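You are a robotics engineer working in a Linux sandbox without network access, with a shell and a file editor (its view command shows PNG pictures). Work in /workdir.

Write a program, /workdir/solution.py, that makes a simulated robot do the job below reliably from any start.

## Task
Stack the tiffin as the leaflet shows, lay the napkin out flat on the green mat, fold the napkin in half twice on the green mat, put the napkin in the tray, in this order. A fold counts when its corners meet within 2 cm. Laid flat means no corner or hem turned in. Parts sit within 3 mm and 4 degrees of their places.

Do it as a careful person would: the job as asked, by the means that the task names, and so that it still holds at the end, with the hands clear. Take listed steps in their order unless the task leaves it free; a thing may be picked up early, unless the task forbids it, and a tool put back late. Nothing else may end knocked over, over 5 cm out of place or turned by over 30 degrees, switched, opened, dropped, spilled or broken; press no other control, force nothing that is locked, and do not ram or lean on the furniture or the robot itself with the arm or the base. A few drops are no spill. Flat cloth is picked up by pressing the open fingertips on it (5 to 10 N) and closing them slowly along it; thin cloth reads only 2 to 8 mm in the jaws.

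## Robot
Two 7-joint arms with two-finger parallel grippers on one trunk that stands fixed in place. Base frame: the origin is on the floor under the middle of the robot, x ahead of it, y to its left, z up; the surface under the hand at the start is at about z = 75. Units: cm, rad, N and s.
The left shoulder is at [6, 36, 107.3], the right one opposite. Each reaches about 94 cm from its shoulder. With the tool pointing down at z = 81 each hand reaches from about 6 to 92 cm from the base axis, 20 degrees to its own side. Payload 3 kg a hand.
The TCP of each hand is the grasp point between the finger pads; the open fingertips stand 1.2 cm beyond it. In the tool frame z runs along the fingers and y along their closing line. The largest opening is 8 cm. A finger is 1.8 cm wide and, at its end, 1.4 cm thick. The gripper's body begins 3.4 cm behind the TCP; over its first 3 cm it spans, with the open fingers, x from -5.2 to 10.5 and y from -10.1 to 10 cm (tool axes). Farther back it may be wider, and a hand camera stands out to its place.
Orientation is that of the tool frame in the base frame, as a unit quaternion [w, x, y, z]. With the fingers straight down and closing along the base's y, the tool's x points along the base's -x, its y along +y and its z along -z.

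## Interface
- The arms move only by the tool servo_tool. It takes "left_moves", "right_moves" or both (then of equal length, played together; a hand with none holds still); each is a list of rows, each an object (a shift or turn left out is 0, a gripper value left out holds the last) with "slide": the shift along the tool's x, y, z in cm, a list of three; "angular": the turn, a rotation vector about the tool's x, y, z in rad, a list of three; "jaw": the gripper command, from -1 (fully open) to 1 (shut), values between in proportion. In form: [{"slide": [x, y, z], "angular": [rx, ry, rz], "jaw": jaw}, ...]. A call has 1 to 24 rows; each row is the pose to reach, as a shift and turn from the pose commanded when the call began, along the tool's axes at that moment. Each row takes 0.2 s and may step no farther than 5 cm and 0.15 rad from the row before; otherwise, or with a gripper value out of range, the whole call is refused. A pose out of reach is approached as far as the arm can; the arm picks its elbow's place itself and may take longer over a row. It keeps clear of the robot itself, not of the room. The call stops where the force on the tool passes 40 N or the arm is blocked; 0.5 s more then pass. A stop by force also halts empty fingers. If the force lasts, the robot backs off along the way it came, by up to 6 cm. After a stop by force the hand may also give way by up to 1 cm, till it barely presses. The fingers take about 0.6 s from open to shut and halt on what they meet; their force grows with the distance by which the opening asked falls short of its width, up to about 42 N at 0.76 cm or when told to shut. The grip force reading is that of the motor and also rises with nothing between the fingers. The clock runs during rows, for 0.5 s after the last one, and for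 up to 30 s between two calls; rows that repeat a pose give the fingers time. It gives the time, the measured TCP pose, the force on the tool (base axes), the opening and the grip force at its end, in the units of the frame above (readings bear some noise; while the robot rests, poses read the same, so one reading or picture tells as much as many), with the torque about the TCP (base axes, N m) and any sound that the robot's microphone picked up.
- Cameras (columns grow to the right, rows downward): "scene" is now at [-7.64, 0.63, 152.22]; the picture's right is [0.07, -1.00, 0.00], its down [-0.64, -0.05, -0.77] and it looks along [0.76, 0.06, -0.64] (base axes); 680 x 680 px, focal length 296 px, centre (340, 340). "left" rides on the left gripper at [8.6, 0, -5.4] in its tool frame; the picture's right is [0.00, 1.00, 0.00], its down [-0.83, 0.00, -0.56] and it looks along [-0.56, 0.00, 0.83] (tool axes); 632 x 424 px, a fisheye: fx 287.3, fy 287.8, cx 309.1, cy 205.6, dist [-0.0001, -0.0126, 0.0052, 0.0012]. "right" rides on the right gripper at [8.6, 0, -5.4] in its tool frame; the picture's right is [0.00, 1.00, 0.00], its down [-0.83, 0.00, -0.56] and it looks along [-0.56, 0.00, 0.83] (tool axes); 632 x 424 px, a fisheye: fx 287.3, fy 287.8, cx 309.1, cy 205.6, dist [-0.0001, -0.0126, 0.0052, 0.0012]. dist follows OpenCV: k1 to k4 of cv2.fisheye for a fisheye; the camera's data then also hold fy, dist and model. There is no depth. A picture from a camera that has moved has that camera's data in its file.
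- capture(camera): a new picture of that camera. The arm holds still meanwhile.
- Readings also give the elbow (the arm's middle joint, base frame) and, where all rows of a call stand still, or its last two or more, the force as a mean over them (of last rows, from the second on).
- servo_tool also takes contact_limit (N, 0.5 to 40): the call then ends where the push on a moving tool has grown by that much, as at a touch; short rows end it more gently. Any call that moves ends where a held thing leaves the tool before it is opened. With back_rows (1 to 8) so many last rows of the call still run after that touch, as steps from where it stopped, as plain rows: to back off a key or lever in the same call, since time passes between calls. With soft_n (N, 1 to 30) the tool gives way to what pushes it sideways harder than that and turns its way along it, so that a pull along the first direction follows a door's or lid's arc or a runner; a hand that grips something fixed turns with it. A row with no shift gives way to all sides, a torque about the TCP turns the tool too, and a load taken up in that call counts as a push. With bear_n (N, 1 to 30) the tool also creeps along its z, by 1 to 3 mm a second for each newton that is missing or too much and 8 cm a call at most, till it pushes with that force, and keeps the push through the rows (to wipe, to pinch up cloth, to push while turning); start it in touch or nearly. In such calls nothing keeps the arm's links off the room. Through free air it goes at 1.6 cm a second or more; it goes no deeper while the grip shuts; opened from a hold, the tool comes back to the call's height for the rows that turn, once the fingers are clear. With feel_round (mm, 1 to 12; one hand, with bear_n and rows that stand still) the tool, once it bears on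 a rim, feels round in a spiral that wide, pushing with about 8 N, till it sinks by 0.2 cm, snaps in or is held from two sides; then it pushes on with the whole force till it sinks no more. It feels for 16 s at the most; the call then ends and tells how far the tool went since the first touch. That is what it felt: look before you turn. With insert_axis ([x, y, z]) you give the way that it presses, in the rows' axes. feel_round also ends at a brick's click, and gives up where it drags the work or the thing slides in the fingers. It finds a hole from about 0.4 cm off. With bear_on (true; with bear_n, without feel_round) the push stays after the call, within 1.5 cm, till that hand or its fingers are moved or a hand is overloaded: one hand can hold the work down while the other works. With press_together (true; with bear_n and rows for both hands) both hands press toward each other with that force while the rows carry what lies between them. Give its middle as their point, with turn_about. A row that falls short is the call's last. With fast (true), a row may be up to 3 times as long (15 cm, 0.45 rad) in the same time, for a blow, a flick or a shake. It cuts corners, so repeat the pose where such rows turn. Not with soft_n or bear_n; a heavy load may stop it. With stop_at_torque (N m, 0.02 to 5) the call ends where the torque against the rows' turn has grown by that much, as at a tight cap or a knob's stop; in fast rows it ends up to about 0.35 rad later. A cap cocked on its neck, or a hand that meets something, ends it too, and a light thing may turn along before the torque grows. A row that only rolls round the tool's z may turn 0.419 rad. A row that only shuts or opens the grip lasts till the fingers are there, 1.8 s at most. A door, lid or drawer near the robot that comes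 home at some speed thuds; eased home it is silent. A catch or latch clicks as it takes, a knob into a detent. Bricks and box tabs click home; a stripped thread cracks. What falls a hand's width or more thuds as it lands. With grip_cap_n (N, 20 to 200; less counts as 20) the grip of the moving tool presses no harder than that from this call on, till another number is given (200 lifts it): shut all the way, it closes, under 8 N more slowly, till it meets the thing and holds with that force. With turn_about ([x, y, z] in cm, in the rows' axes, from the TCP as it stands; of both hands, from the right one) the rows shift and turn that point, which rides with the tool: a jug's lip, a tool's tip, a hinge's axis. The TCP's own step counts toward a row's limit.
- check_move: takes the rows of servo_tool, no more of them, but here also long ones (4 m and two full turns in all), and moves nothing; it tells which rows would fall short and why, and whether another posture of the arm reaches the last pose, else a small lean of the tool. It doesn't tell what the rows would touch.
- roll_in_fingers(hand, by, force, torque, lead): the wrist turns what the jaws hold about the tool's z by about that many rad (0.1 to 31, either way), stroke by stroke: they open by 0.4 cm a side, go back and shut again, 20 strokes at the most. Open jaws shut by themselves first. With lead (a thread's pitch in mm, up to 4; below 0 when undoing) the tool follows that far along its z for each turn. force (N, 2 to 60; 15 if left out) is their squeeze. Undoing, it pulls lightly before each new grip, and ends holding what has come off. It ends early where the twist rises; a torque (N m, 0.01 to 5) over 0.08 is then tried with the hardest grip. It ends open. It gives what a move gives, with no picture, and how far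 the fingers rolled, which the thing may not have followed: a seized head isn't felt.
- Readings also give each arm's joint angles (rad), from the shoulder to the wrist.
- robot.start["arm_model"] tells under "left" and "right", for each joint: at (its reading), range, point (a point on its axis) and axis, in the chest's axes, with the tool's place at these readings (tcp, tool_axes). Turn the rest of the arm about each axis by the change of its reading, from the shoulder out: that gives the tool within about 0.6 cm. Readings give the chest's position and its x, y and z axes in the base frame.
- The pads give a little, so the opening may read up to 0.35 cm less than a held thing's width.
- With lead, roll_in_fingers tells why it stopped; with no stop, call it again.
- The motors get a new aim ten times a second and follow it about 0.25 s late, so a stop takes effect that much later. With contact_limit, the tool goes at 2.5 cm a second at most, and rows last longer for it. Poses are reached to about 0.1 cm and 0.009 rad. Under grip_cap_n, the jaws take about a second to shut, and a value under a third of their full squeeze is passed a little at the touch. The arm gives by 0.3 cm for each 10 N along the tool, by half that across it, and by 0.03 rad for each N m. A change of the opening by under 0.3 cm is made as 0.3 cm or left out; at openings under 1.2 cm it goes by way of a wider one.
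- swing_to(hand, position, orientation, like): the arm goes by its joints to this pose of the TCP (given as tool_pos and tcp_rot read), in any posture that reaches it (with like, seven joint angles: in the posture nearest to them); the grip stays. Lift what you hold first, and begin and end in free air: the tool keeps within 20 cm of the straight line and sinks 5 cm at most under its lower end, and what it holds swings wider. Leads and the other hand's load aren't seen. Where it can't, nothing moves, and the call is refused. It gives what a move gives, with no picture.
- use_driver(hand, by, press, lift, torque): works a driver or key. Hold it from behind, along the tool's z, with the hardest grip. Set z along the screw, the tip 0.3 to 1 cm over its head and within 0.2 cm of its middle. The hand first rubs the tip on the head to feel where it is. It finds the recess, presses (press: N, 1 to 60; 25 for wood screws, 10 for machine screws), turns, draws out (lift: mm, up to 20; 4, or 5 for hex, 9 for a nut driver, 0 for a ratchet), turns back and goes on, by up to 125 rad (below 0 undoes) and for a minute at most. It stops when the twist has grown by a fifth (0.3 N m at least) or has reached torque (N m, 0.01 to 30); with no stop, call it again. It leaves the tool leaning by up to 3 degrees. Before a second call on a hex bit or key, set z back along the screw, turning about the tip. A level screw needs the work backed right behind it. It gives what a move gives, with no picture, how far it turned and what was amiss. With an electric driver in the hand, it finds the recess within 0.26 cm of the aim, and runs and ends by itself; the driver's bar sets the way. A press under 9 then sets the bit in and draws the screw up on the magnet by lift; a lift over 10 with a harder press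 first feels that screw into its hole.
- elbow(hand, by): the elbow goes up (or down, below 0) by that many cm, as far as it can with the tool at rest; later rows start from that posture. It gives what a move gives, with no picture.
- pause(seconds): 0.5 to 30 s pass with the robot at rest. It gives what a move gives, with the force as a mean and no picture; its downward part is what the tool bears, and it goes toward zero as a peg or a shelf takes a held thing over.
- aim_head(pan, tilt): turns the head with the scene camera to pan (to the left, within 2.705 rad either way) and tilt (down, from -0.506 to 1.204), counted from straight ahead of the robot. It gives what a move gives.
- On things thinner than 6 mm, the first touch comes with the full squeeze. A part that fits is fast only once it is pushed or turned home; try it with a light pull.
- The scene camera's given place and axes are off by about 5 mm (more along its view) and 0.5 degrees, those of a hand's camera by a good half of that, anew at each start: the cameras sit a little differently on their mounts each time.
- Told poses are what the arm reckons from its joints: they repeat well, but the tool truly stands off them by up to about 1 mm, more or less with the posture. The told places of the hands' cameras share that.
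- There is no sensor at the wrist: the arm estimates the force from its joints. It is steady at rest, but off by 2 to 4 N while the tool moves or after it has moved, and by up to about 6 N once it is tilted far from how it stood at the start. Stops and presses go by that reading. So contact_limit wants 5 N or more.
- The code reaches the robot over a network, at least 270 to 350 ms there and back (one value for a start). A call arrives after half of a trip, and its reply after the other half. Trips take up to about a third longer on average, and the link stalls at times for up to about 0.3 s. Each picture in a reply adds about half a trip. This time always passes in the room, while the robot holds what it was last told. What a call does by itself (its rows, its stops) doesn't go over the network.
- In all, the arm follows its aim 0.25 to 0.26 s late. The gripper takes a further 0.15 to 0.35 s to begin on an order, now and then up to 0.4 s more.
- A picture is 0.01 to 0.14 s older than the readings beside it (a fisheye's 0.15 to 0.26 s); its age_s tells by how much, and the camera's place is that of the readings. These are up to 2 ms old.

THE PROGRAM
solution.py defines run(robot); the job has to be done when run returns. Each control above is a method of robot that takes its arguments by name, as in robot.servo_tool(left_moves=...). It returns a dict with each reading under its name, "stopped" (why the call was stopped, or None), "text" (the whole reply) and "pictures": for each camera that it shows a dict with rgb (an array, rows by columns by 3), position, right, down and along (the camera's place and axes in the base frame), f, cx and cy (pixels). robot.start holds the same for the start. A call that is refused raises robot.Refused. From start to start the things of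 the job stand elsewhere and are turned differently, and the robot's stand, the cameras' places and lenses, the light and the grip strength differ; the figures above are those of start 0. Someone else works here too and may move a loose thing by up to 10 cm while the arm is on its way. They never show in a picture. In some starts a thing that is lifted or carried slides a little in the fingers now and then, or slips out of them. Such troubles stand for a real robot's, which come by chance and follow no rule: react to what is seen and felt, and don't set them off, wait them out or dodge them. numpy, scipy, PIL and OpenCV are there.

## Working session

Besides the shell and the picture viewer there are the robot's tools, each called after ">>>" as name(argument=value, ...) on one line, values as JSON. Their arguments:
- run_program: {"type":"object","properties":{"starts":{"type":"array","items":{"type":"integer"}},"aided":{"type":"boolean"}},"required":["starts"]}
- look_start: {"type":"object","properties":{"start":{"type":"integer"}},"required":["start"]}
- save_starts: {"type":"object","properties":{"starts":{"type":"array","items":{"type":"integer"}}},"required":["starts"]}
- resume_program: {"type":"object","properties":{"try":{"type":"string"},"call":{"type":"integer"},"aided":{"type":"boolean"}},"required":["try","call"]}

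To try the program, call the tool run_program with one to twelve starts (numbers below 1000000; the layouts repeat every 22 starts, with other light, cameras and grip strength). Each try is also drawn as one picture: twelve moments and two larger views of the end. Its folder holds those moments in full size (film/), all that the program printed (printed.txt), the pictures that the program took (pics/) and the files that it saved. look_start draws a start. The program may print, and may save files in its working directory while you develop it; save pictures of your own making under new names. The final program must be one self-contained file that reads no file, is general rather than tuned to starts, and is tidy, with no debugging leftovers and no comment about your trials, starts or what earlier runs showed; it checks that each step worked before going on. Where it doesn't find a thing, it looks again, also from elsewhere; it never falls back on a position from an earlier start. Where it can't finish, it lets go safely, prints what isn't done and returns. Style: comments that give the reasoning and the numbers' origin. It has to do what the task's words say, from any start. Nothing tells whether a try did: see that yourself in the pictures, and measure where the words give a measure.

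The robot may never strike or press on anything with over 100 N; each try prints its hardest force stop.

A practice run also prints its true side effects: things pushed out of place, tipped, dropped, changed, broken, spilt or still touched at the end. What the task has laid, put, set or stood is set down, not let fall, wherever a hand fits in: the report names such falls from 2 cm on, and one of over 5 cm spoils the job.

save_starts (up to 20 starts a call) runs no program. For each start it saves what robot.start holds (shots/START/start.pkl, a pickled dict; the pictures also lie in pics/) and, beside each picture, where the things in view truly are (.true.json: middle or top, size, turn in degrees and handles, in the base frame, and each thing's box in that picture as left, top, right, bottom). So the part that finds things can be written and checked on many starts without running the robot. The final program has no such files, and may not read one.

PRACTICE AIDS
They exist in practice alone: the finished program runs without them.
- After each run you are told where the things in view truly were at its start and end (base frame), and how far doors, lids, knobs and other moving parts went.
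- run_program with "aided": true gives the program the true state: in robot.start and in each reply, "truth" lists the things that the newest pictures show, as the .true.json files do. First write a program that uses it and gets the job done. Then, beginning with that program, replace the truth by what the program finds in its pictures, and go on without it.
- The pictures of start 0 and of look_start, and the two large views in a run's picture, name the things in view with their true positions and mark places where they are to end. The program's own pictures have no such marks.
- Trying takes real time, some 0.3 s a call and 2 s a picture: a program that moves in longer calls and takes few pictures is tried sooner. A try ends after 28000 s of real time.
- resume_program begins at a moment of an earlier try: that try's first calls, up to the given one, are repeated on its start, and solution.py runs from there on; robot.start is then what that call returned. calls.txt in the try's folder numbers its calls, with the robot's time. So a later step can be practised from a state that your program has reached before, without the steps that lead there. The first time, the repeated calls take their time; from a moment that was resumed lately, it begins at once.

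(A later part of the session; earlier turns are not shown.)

```bash
cd /workdir; ls runs | tail -15; wc -l src/*.py; cat src/h_napkin.py
```

```text
075_start156
075_start161
075_start173
076_start178
076_start180
076_start182
076_start184
076_start185
076_start186
076_start188
076_start190
076_start192
076_start197
076_start199
076_start217
  168 src/a_core.py
  225 src/b_camera.py
   69 src/c_find.py
  129 src/d_cell.py
  241 src/e_tiffin.py
  246 src/f_sight.py
  253 src/g_cloth.py
  498 src/h_napkin.py
   17 src/z_main.py
 1846 total


# ---------------------------------------------------------------- the napkin

PATIENCE = 1400.0   # seconds after which no new go at spreading the napkin is begun; one takes about 150


class Napkin:
    """Lays the napkin flat, folds it twice and puts it in the tray. What goes wrong is begun anew."""

    STEPS = ('laying the napkin flat', 'the first fold', 'the second fold', 'laying the folded napkin in the tray')

    def __init__(self, cell):
        self.cell, self.arms, self.fingers = cell, cell.arms, Fingers(cell)
        self.mat = cell.mat[:2]
        self.near_edge = self.mat[0] - cell.mat[3] / 2
        # The napkin's line on the mat, which leaves the hands room beside the tiffin.
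        self.lane = self.mat[1] - 1.4
        self.place = None
        self.tray = None
        self.stripes = None             # where the stripes run, counted from the napkin's middle
        self.shift = 0.0                # how far to the left the first fold lays the upper half on the lower
        self.side = 1.0                 # the half that the second fold turns over: 1 is the left, -1 the right
        self.open_corner = self.mat     # where the napkin's corners were last meant to meet
        self.done = set()               # the steps of this round that have been seen to be within measure

    def finish(self):
        self.find_tray()
        while True:
            self.done.clear()
            strip = self.fold_across(self.spread())
            quarter = strip and self.fold_along(strip)
            if quarter and self.put_in_tray(quarter):
                return
            self.fingers.put_down()

    def passes(self, step, *faults):
        """Whether to go on after this step; each fault is a measure as a share of what is allowed.

        With no time left to begin anew, it goes on with a rougher result, but doesn't count the step as done.
        """
        if max(faults) < 1.0:
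            self.done.add(self.STEPS[step])
        return max(faults) < np.interp(self.arms.reply['time_s'], (PATIENCE - 350, PATIENCE), (1.0, 2.5))

    # ------------------------------------------------------------ looking

    def nearer(self, xy):
        return 'left' if xy[1] > 5 else 'right'

    def find_tray(self, hands=HANDS):
        places = ([self.tray[0]] if self.tray else []) + [self.mat + (-9, y) for y in (-33, -45, -22, 33)]
        for place in places:
            hand = self.nearer(place) if len(hands) > 1 else hands[0]
            self.tray = find_tray(self.cell.look(hand, place, 32, back=6), place)
            if self.tray is not None:
                rim = box_points((-10.2, 10.2), (-10.2, 10.2), (TRAY_RIM, TRAY_RIM), (15, 15, 1))
                rim = rim[np.abs(rim[:, :2]).max(1) > 10]
                self.cell.obstacles['tray'] = turned(rim, self.tray[1]) + lifted(self.tray[0], 0.0)
                return
        raise GiveUp('the tray is not to be seen')

    def look(self, z=CLOTH):
        """A sight of the whole napkin: where it was last, else anywhere on the table."""
        places = [self.place] * (self.place is not None) \
            + [self.mat + shift for shift in ((14, -34), (0, 0), (-22, 0), (-12, -36), (10, 34), (-22, 30))]
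        for place in places:
            hand = self.nearer(place)
            for turn in (0.0, 0.7, -0.7):
                sight = Sight(self.cell.look(hand, place, 32, turn - 0.7 * azimuth(hand, place), 7), place, z)
                if not sight.found:
                    break
                if sight.whole and dist(sight.centre, place) < 9:
                    self.place = sight.centre
                    return sight
                place = sight.centre
        raise GiveUp('the napkin is not to be seen')

    # ------------------------------------------------------------ laying it flat

    def spread(self):
        """Works on the napkin till it lies flat on the mat, and gives its square."""
        turns, laid_again = 0, False
        while True:
            sight = self.look()
            size = bounding_box(sight.border)[2]
            folded = sight.area > 0.8 * size.prod() and size.min() < 17.0
            wide = sight.area > 0.52 * NAPKIN ** 2 and not folded
            if wide:
                square = Square(sight)
                if turns and square.fit > 0.75 and square.gaps.max() < 7.0 and self.depth_on_mat(square.corners) > -1.5:
                    sight, square = self.smooth(sight, square)
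                if self.depth_on_mat(square.corners) > -0.5 and self.passes(0, square.roughness):
                    return square
            if self.arms.reply['time_s'] > PATIENCE:
                raise GiveUp('the napkin does not come to lie flat')
            # A fold that five turns don't undo is caught in the grip each time.
            if wide and turns < 5 and self.turn_over(sight):
                turns, laid_again = turns + 1, False
            else:
                turns, laid_again = 0, (wide or folded) and not laid_again and self.lay_again(sight)
                if not laid_again:
                    self.open_up(sight, folded)
            self.fingers.put_down()

    def depth_on_mat(self, points):
        offsets = turned(lifted(np.atleast_2d(points) - self.mat, 0.0), -self.cell.mat[2])[:, :2]
        return (self.cell.mat[3:] / 2 - np.abs(offsets)).min()

    def pin_inside(self, edge, out):
        """Where the inner pad goes for taking this edge: 4.5 inside it, unless the pads would then straddle the mat's edge.

        There the outer one would pass over the cloth, so the pinch moves on till it has 4 cm of the mat.
        """
        pins = [edge - out * span for span in (4.5, 5.5, 6.5, 3.5, 7.5, 8.5)]
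        return next((pin for pin in pins if self.depth_on_mat(edge) > -0.4 or not -1.4 < self.depth_on_mat(pin) < 3.9), pins[0])

    def take_corner(self, sight, folded):
        """Takes the best corner in reach: by its looks, by how far it sticks out and how near it is. Gives the hand, or None.

        Of a folded napkin it pinches only the top layer, by its open corner.
        """
        def order(tip):
            if folded:
                return dist(tip.place, self.open_corner)
            if sight.area > 0.3 * NAPKIN ** 2:      # half open, it is mostly a triangle, whose square corner is double
                return -dist(tip.place, sight.centre)
            return 0.02 * tip.place[0] - tip.likeness - 0.04 * dist(tip.place, sight.centre)

        grips = [(tip.place - tip.out * 8.5, CLOTH + 0.4, tip.out, 0.0) if folded else
                 (self.pin_inside(tip.place, tip.out), CLOTH, tip.out, -1.0) for tip in sorted(sight.tips(), key=order)]
        # Where no corner leaves the hand room, as in the tray, the middle has to do.
        grips += [(sight.centre - way * 2.7, CLOTH + 0.4, way, 0.0) for way in map(heading, np.arange(4) * PI / 4)]
        for hand, (pin, z, way, drift) in itertools.product(('right', 'left'), grips):
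            plan = self.fingers.stance([hand], way, lambda stance: [by_pad(stance, pin, z, way, w) for w in (5.4, 0.0)], 5.4)
            if plan:
                return hand if self.fingers.gather({hand: by_pad(plan[1], pin, z, way, 5.4)}, 5.4, {hand: way * drift}) else None
        raise GiveUp('the napkin is out of reach')

    def trail(self):
        """Hangs the napkin from the right hand and trails it out from the mat towards that arm's shoulder."""
        arms, y = self.arms, max(self.mat[1] - 14.0, -16.5)     # farther right the left hand doesn't reach its tail
        end = np.array([max(self.near_edge - 13.0, 6.0 + math.sqrt(max(46.0 ** 2 - (y + 36.0) ** 2, 0.0))), y])
        yaw, way = 0.6, heading(0.6)
        self.place = end + way * 17.0
        here, start = arms.at['right'], within_reach('right', end + way * 34.0, TABLE + 37.0, yaw)
        return arms.go('right', within_reach('right', here[:2], TABLE + 20.0, here[3]),
                       within_reach('right', here[:2] + 0.2 * (start[:2] - here[:2]), start[2], here[3]),
                       start, start, start, step=3.5) \
            and arms.go('right', within_reach('right', end + way * 31.0, TABLE + 27.0, yaw),
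                        pose(end + way * 15.0, TABLE + 12.0, yaw), pose(end, TABLE + 3.8, yaw), step=2.5) \
            and arms.holds('right')

    def look_past(self, hand):
        """A sight of the napkin while the other hand holds it."""
        view = self.place + ((0, 8) if hand == 'left' else (-2, -13))
        return Sight(self.cell.look(hand, view, 31, -0.5 * azimuth(hand, self.place), 7), self.place)

    def take_second(self, hand, choose, top_layer):
        """Takes the first of the corners `choose(sight)` that there is room at, while the other hand holds on.

        A pad that sweeps in from outside takes all the layers, one that starts on the cloth only the top one.
        """
        for _ in range(2):
            sight = self.look_past(hand)
            grips = (self.second_grip(hand, sight, tip, top_layer) for tip in choose(sight))
            grip = next(filter(None, grips), None)
            if grip is None or not self.arms.holds(OTHER[hand]):
                return False
            if self.fingers.gather(*grip):
                return True
            over = shifted(self.arms.at[hand], z=max(self.arms.at[hand][2], TABLE + 6.5))
            self.arms.jaws([hand], 4.5, 4.5)
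            self.arms.go(hand, over, shifted(over, grip[-1]), step=3.0)
        return False

    def second_grip(self, hand, sight, tip, top_layer):
        """What Fingers.gather needs for taking this corner across the line from the other hand, or None."""
        holder = self.arms.at[OTHER[hand]]
        line = unit(tip.place - holder[:2])
        if dist(tip.place, holder[:2]) < 18.5 or not 0.2 < bearing(line * SIDE[hand]) < 2.0:
            return None
        out = across(line) * np.sign(across(line) @ (tip.place - sight.centre))
        edge, back = (edge_in_lane(sight.border, tip.place - line * 2.4, way, 0.5) for way in (out, -out))
        span = np.clip(dist(edge, back) - 1.2, 3.0, 5.4 if top_layer else 4.5)
        opening = span + (-0.4 if top_layer else 0.9)
        upright = paired(hand, edge - out * span, CLOTH, out, opening)
        away = by_pad(pose((0, 0), 0, upright[3], line * -0.25), edge - out * span, CLOTH, out, opening)
        for p, room in ((upright, 4.5), (away, 3.0)):
            if hands_gap(p, holder) > room and reaches(hand, p) and self.cell.clearance(p, opening) > 0.3:
                # Straight from above, the right hand would meet the left forearm.
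                return {hand: p}, opening, {hand: out if top_layer else -out}, line * 7.0 * (hand == 'right')
        return None

    def open_up(self, sight, folded):
        """Opens a crumpled napkin.

        Trailed by one corner it shows a second, mostly the opposite one. Stretched between these it
        lies down as a triangle, whose apex is a neighbour of both.
        """
        arms = self.arms

        def tails(sight):
            # The next corner along a hem is about 24 from the fingers.
            return sorted(sight.tips(), key=lambda tip: 0.05 * abs(dist(tip.place, arms.at['right'][:2]) - 24.0) - tip.likeness)

        def apexes(sight):
            # Of two the left one is the better: no layer lies across its hem, to hang over it afterwards.
            tips = [tip for tip in sight.tips() if tip.out[0] < -0.6 and dist(tip.place, arms.at['left'][:2]) < 27.5]
            return sorted(tips, key=lambda tip: -tip.place @ heading(2.6)) if sight.area < 0.57 * NAPKIN ** 2 else []

        # With the apex much farther left than this, the right wrist would meet the left forearm.
        ends = self.take_corner(sight, folded) == 'right' and self.trail() and self.take_second('left', tails, False) \
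            and self.lay_by_two(np.array([self.mat[0] + 5.5, min(self.mat[1] - 3.5, 14.0)]), NAPKIN - 4.5)
        if not ends:
            return
        self.release({'right': ends['right']}, 3.0)
        # The left hand holds on, turned and leaning so as to leave room at the apex.
        arms.go('left', shifted(arms.at['left'], AHEAD * 3.0, MAT + 3.0),
                pose(ends['left'] + AHEAD * 3.5, MAT + 3.0, 1.1, heading(1.1) * -0.12), step=1.5)
        if self.take_second('right', apexes, True):
            self.release(self.lay_by_two(self.mat + (7.0, -3.5), NAPKIN - 4.5), 4.3)

    def lay_by_two(self, middle, hang, most=30.0):
        """Stretches what the hands hold and lays it towards the leaflet, till they stand either side of `middle`.

        Gives {hand: place}.
        """
        left = np.array([middle[0], self.mat[1] + 10.0])        # the left hand's body then just passes the tiffin
        span = min(self.fingers.hang_up(left - AHEAD * (hang + 5.0), hang + 3.0, most), 26.0)
        left[1] = min(left[1], middle[1] + span / 2)
        self.place = left - (9.0, 11.5)
        return self.lay_pair({'left': left, 'right': left - LEFT * span}, hang)

    def lay_pair(self, ends, hang, way=AHEAD, run_up=5.0):
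        def pose_at(hand, back, height, pitch):
            p = paired(hand, ends[hand] - way * back, MAT + height, way, 0.0, 0.33 * pitch)
            return aloft(hand, p[:2], p[2], p[3]) if height > 18 or height > 8 and stretch(hand, p) > 70 else p

        return ends if self.fingers.lay(lambda *point: {hand: pose_at(hand, *point) for hand in ends}, hang, run_up) else {}

    def release(self, ends, run, way=AHEAD):
        if ends:
            self.fingers.sweep(lambda ahead, height, opening: {
                hand: paired(hand, end + way * ahead, MAT + height, way, opening, 0.35) for hand, end in ends.items()}, run, 3.5)

    def fit_together(self, poses, opening):
        return hands_gap(*poses.values()) > 3.0 and all(
            self.cell.clearance(p, opening) > 0.3 and stretch(hand, p) < 70.5 for hand, p in poses.items())

    def hem_grips(self, sight, way, pin, opening):
        """({hand: pose} for taking the hem that faces `way` at both ends, the hands' distances from its corners), or None.

        `pin(edge, out)` gives the inner pad's place.
        """
        left, right = (sight.border[np.argmax(sight.border @ (way + LEFT * SIDE[hand]))] for hand in HANDS)
        line = unit(left - right)
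        out = across(line) * -way[0]
        # The left hand may need more room beside the tiffin, and on a short hem both need more between them.
        for insets in ((2.2, 2.2), (3.4, 2.2), (2.2, 1.2), (1.2, 1.2), (4.6, 2.2), (3.4, 1.2), (5.4, 1.2)):
            poses = {hand: paired(hand, pin(edge_in_lane(sight.border, spot, out), out), CLOTH, out, opening)
                     for hand, spot in zip(HANDS, (left - line * insets[0], right + line * insets[1]))}
            if self.fit_together(poses, opening):
                return poses, insets
        return None

    def lay_again(self, sight):
        """Lifts the top layer by its far hem and lays it anew. False if the hands don't fit.

        That opens a napkin that is folded once, and frees a side that has got tucked under.
        """
        grips = self.hem_grips(sight, AHEAD, lambda edge, out: edge - out * 6.5, 5.0)
        if grips and self.fingers.gather(grips[0], 5.0, {hand: np.zeros(2) for hand in HANDS}):
            self.release(self.lay_by_two(self.mat + (6.0, -3.0), NAPKIN - 6.0, NAPKIN + 0.2 - sum(grips[1])), 4.3)
        return grips is not None

    def turn_over(self, sight):
        """Takes the near hem at both ends, lets the napkin hang and lays it on the mat, other side up.

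        So the hem that was held ends folded back on top, where a stroke turns it out; laid with the same
        side up, it would be tucked under. False if the hands don't fit.
        """
        span, fingers, grips = 4.5, self.fingers, self.hem_grips(sight, -AHEAD, self.pin_inside, 5.4)
        if grips is None:
            return False
        poses, insets = grips
        if fingers.gather(poses, span + 0.9, {hand: across(heading(p[3])) * -1 for hand, p in poses.items()}):
            middle = np.array([self.near_edge + 0.3 + NAPKIN - span, self.lane + (insets[1] - insets[0]) / 2])
            ends = self.lay_by_two(middle, NAPKIN - span, NAPKIN + 0.2 - sum(insets))
            self.release(ends, 4.8)
            if ends:
                fingers.open_on(lambda opening: {hand: paired(hand, end + AHEAD * (span - 10.0), CLOTH, AHEAD, opening, SKIM)
                                                 for hand, end in ends.items()}, 0.0, 8.0)
        return True

    def smooth(self, sight, square):
        """Strokes turned-in corners and hems out, each as long as that helps. Those turned under it can't get at."""
        tried = []
        for _ in range(4):
            done = []
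            for k in np.argsort(-square.gaps)[:np.sum(square.gaps >= 1.0)]:
                foot, gap = square.feet[k], square.gaps[k]
                fresh = all(dist(foot, other) > 7.0 or gap < before - 0.8 for other, before in tried)
                if fresh and len(done) < 5 and all(dist(foot, other) > 7.0 for other, _ in done) and self.stroke_out(square, k):
                    done.append((foot, gap))
            if not done:
                break
            tried += done
            sight = self.look()
            square = Square(sight)
            if square.roughness < 1.0:
                break
        return sight, square

    def stroke_out(self, square, k):
        """Strokes towards the k-th point of the hems, as squarely as there is room for."""
        foot, gap, corner = square.feet[k], square.gaps[k], (k + 2) // 14 % 4
        at_corner = (k + 2) % 14 < 5 and square.gaps[14 * corner] > 0.7 * gap or k % 14 == 0
        if at_corner:
            foot, gap = square.feet[14 * corner], square.gaps[14 * corner]
        if at_corner and corner > 1 and gap < 2.4:
            # What is left at a corner that was held is mostly a ridge, which is pressed and drawn out along the hem.
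            way = unit(square.corners[corner] - square.corners[3 - corner])
            edge = edge_in_lane(square.border, square.on_side(2, abs(corner - 2 - 1.3 / NAPKIN)), way, 0.6)
            return self.fingers.stroke(edge - way * 6.7, way, 4.0, 5.2 + gap)
        out = unit((square.corners[corner] if at_corner else square.on_side(k // 14, 0.5)) - square.centre)
        # A flap reaches as far inside the fold as the hem is missing outside it.
        return any(self.fingers.stroke(foot - out * gap - way * np.clip(8.0 - 2 * gap, 2.4, 7.0), way, 0.0, 8.0, SKIM)
                   for way in (heading(bearing(out) + aside) for aside in (0.0, 0.35, -0.35, 0.7, -0.7)))

    # ------------------------------------------------------------ folding

    def fold_across(self, flat):
        """Pinches the middle line up at both its ends, 2.3 inside the hems, and lays the hanging halves down together.

        It lays them towards the robot: so the far corners, which have been held and are bent, come on top.
        """
        opening, spots = 3.6, {'left': flat.on_side(3, 0.5), 'right': flat.on_side(1, 0.5)}
        line = unit(spots['left'] - spots['right'])
        poses = {hand: paired(hand, spot - line * SIDE[hand] * 2.3 + across(line) * opening / 2, CLOTH, -across(line), opening)
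                 for hand, spot in spots.items()}
        span = dist(poses['left'][:2], poses['right'][:2])
        if not self.fingers.gather(poses, opening, {hand: np.zeros(2) for hand in HANDS}):
            return None
        x = self.mat[0] - 0.7
        ends = {hand: np.array([x, self.lane + SIDE[hand] * span / 2]) for hand in HANDS}
        self.place, self.stripes = np.array([x + 5.0, self.lane]), flat.stripes
        if not self.lay_pair(ends, NAPKIN / 2 - 2.6, -AHEAD, 3.3):
            return None
        self.release(ends, 1.0, -AHEAD)
        for y in (-6.8, 6.8):
            self.fingers.dab(np.array([x - 1.5, self.lane + y]), LEFT, 5.4, CLOTH + 0.1, AHEAD * -0.8)
        strip = Strip(self.look(CLOTH + 0.3), self.stripes)
        # Hanging, the cloth keeps part of its shear. These weights fit measured folds within 0.5.
        self.shift = 0.5 * flat.shear + 0.7 * strip.overhang
        # An even strip measures 26.7 by 13; a shift of its halves makes it that much longer.
        if not self.passes(1, (strip.lengths[1::2].max() - 13.0) / 1.3, np.abs(strip.lengths[::2] - 26.7).max() / 1.4,
                           strip.gaps.max() / 1.5, strip.excess / 1.1, (1 - strip.fit) / 0.1):
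            return None
        for tip, out in zip(strip.tips, (AHEAD - LEFT, AHEAD + LEFT)):
            self.iron(tip, unit(out), CLOTH + 0.1)
        return strip

    def fold_along(self, strip):
        """Turns half of the strip over like a page, and strokes out the end that was held.

        Round this fold the inner layer has nearly 2 less to go, so it turns the end where that layer lies back.
        In doubt that is the right one, which leaves the napkin the shorter way into the tray.
        """
        fingers, arms, span, run = self.fingers, self.arms, 4.7, 5.0
        # Folded from the left, it has to be drawn round in an arc, which only the right wrist can follow.
        in_reach = reaches('right', pose(strip.on_side(0, 0.5) + (2.0, -1.0), MAT + TIP, -PI / 4))
        self.side = side = 1.0 if self.shift < -0.3 and in_reach else -1.0

        def lane(inset):
            return (strip.on_side(3, inset / strip.lengths[3]), strip.on_side(1, 1 - inset / strip.lengths[1]))[::int(side)]

        def poses(stance):
            return [by_pad(stance, source, CLOTH, -way, span + 0.9, -0.035), by_pad(stance, target + way * run, MAT + 1.8, way, 4.5, 0.35)]

        for inset in (5.8, 5.0, 4.2):       # the hand may need more room beside the tiffin or the tray
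            start, end = lane(inset)
            way = unit(end - start)
            source, target = start + way * span, end - way * (span + 0.9)
            hand, stance = fingers.stance(HANDS, way, poses, span + 0.9) or (None, None)
            if hand:
                break
        if hand is None or not fingers.gather({hand: poses(stance)[0]}, span + 0.9, {hand: way}):
            return None
        path = [by_pad(stance, source + (target - source) * share, MAT + height, way, 0.0, 0.33 * pitch)
                for share, height, pitch in ((0.03, 2, 0), (0.25, 7, 0.2), (0.65, 7, 0.8), (0.92, 3.5, 1), (1, 2, 1))]
        if not (arms.go(hand, *path, step=1.5) and arms.holds(hand)):
            return None
        fingers.sweep(lambda ahead, height, opening: {
            hand: by_pad(stance, target + way * ahead, MAT + 0.4 + height, way, opening, 0.35)}, run)
        self.place, self.open_corner = end - way * 7.0, strip.tips[int(side < 0)]
        for inset in (2.3, 10.0):
            fingers.stroke(lane(inset)[1] - way * 8.3, way, 0.0, 8.0, SKIM, CLOTH + 0.4)
        self.iron(self.open_corner, unit(AHEAD + way), CLOTH + 0.4)
        fingers.dab(end - way * 11.7, across(way), 7.0, CLOTH + 0.4, way * 0.3)
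        quarter, spread = self.true_up([self.open_corner, self.open_corner - (0.3, 1.2 * self.shift)])
        # The corners' places are known to about 0.2, and an even quarter measures 13 each way.
        return quarter if self.passes(2, spread / 1.8, np.abs(quarter.lengths - 13.05).max() / 1.3, quarter.gaps.max() / 1.2,
                                      quarter.excess / 1.0, (1 - quarter.fit) / 0.15) else None

    def iron(self, corner, out, z):
        """Skims out over a corner, in case it curls up."""
        self.fingers.stroke(corner - out * 9.0, out, 0.0, 8.0, SKIM, z)

    def true_up(self, hidden):
        """Looks at the folded napkin, and slides its top layer if that is a little off.

        `hidden` are the places of the corners that lie underneath. Gives the quarter and how far its corners are apart.
        """
        for last in (False, True):
            quarter = Quarter(self.look(CLOTH + 0.7), self.stripes, self.side)
            spread = spatial.distance.pdist([*hidden, quarter.tip, quarter.open_corner]).max()
            miss = np.mean([*hidden, quarter.open_corner], 0) - quarter.tip
            if last or spread < 1.1 or not 0.6 < np.linalg.norm(miss) < 3.0:
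                return quarter, spread
            # A longer slide would take the inner layers along.
            self.fingers.drag(quarter.tip + unit(quarter.centre - quarter.tip) * 3.3,
                              unit(miss) * min(np.linalg.norm(miss), 1.5), CLOTH + 0.5)

    # ------------------------------------------------------------ into the tray

    def tow_paths(self, start, out):
        """Ways of drawing a corner that points along `out` into the tray, best first: [(spot, z, turn so far), ...] each.

        Drawn cloth follows like a trailer with its axle 10 behind the fingers. So that point goes along a gentle
        curve and, for crossing the rim squarely, a straight end; the fingers run ahead of it on the tangent.
        They end 6.2 past the tray's middle, which brings the tail off the rim;
        at a height of 4.8 the corner clears that.
        """
        first, shares, plans = start - out * 10.0, np.linspace(0, 1, 15), []
        # Turned by up to 0.3 against the tray's walls, the napkin still has 1.5 to spare on each side.
        for quarters, aside, *paces in itertools.product(range(4), (0.0, 0.3, -0.3), *[(20, 30, 42, 56)] * 2):
            way = heading(self.tray[1] + PI / 4 + quarters * PI / 2 + aside)
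            last = self.tray[0] - way * 9.8
            curve = interpolate.CubicHermiteSpline([0, 1], [first, last], [out * paces[0], way * paces[1]])
            axles = np.r_[curve(shares), last + np.outer((2, 4, 6), way)]
            bearings = np.unwrap([bearing(v) for v in (*curve(shares, 1), way, way, way)])
            bend = (np.abs(np.diff(bearings)) / np.linalg.norm(np.diff(axles, axis=0), axis=1)).max()
            spots = axles + [heading(angle) * 10.0 for angle in bearings]
            path = [(spot, TABLE + min(1.0 + 0.7 * dist(spot, start), 4.8, 1.5 + 0.6 * dist(spot, spots[-1])), angle - bearings[0])
                    for spot, angle in zip(spots[1:], bearings[1:])]
            plans.append((bend + 0.05 * abs(aside) + 0.01 * np.abs(np.diff(bearings)).sum(), path))
        return [path for _, path in sorted(plans, key=lambda plan: plan[0])]

    def tow(self, quarter):
        """Draws the napkin over the rim and into the tray. Gives how far that has turned it, or None.

        Lifted right off, or drawn by any corner but the one where both folds meet, its layers would slide apart.
        The pads stand on the mat either side of that corner, as only so they catch the lowest layer too.
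        """
        arms, opening, out = self.arms, 8.0, unit(quarter.folded_corner - quarter.centre)
        way = across(out)
        for depth in (2.1, 1.8, 1.5):
            sides = [edge_in_lane(quarter.border, quarter.folded_corner - out * depth, way * sign, 1.0) for sign in (1, -1)]
            if dist(*sides) < opening - 1.8:
                break
        start = np.mean(sides, 0)

        def grip(stance):
            return [by_pad(stance, start - way * opening / 2, MAT, way, opening)]

        def poses(hand, stance):
            return [by_pad(leaning(hand, stance[3] + turned_by, lambda stance: [by_pad(stance, spot, z, way)]), spot, z, way)
                    for spot, z, turned_by in path]

        for path in self.tow_paths(start, out)[:15]:
            hand, stance = self.fingers.stance(HANDS, way, grip, opening, lambda hand, stance: all(
                reaches(hand, p) and self.cell.clearance(p, 0.0) > 0.3 for p in poses(hand, stance))) or (None, None)
            if hand:
                break
        if not (hand and self.fingers.gather({hand: grip(stance)[0]}, opening, {hand: np.zeros(2)})
                and arms.go(hand, *poses(hand, stance), step=1.0) and arms.holds(hand)):
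            return None
        arms.jaws([hand], 1.5, 3.0, 4.5, 4.5, 4.5)
        arms.rise([hand], TABLE + 6.5, step=1.5)
        (end, _, turn), self.place = path[-1], self.tray[0]
        self.open_corner = end - heading(bearing(out) + turn) * 14.7
        # The pinch leaves a ridge, which the pads press down and spread.
        ridge = by_pad(poses(hand, stance)[-1], end - heading(bearing(out) + turn) * 1.0, TRAY_FLOOR + 0.6, way)
        self.fingers.open_on(lambda width: {hand: ridge}, 0.0, 4.5)
        return turn

    def put_in_tray(self, quarter):
        self.find_tray()
        turn = self.tow(quarter)
        if turn is None:
            return False
        self.find_tray()
        laid = Quarter(self.look(TRAY_FLOOR + 0.8), self.stripes, self.side, turn)
        reach = np.abs(turned(lifted(laid.border - self.tray[0], 0.0), -self.tray[1])[:, :2]).max()
        # What is left of the ridge bends the stripes and the sides, so these measures are wider than on the mat.
        return self.passes(3, (reach - 9.0) / 1.2, dist(laid.tip, laid.open_corner) / 1.7, (laid.lengths.max() - 13.0) / 1.6,
                           (13.0 - laid.lengths.min()) / 2.8, laid.gaps.max() / 1.6, (1 - laid.fit) / 0.35)
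```

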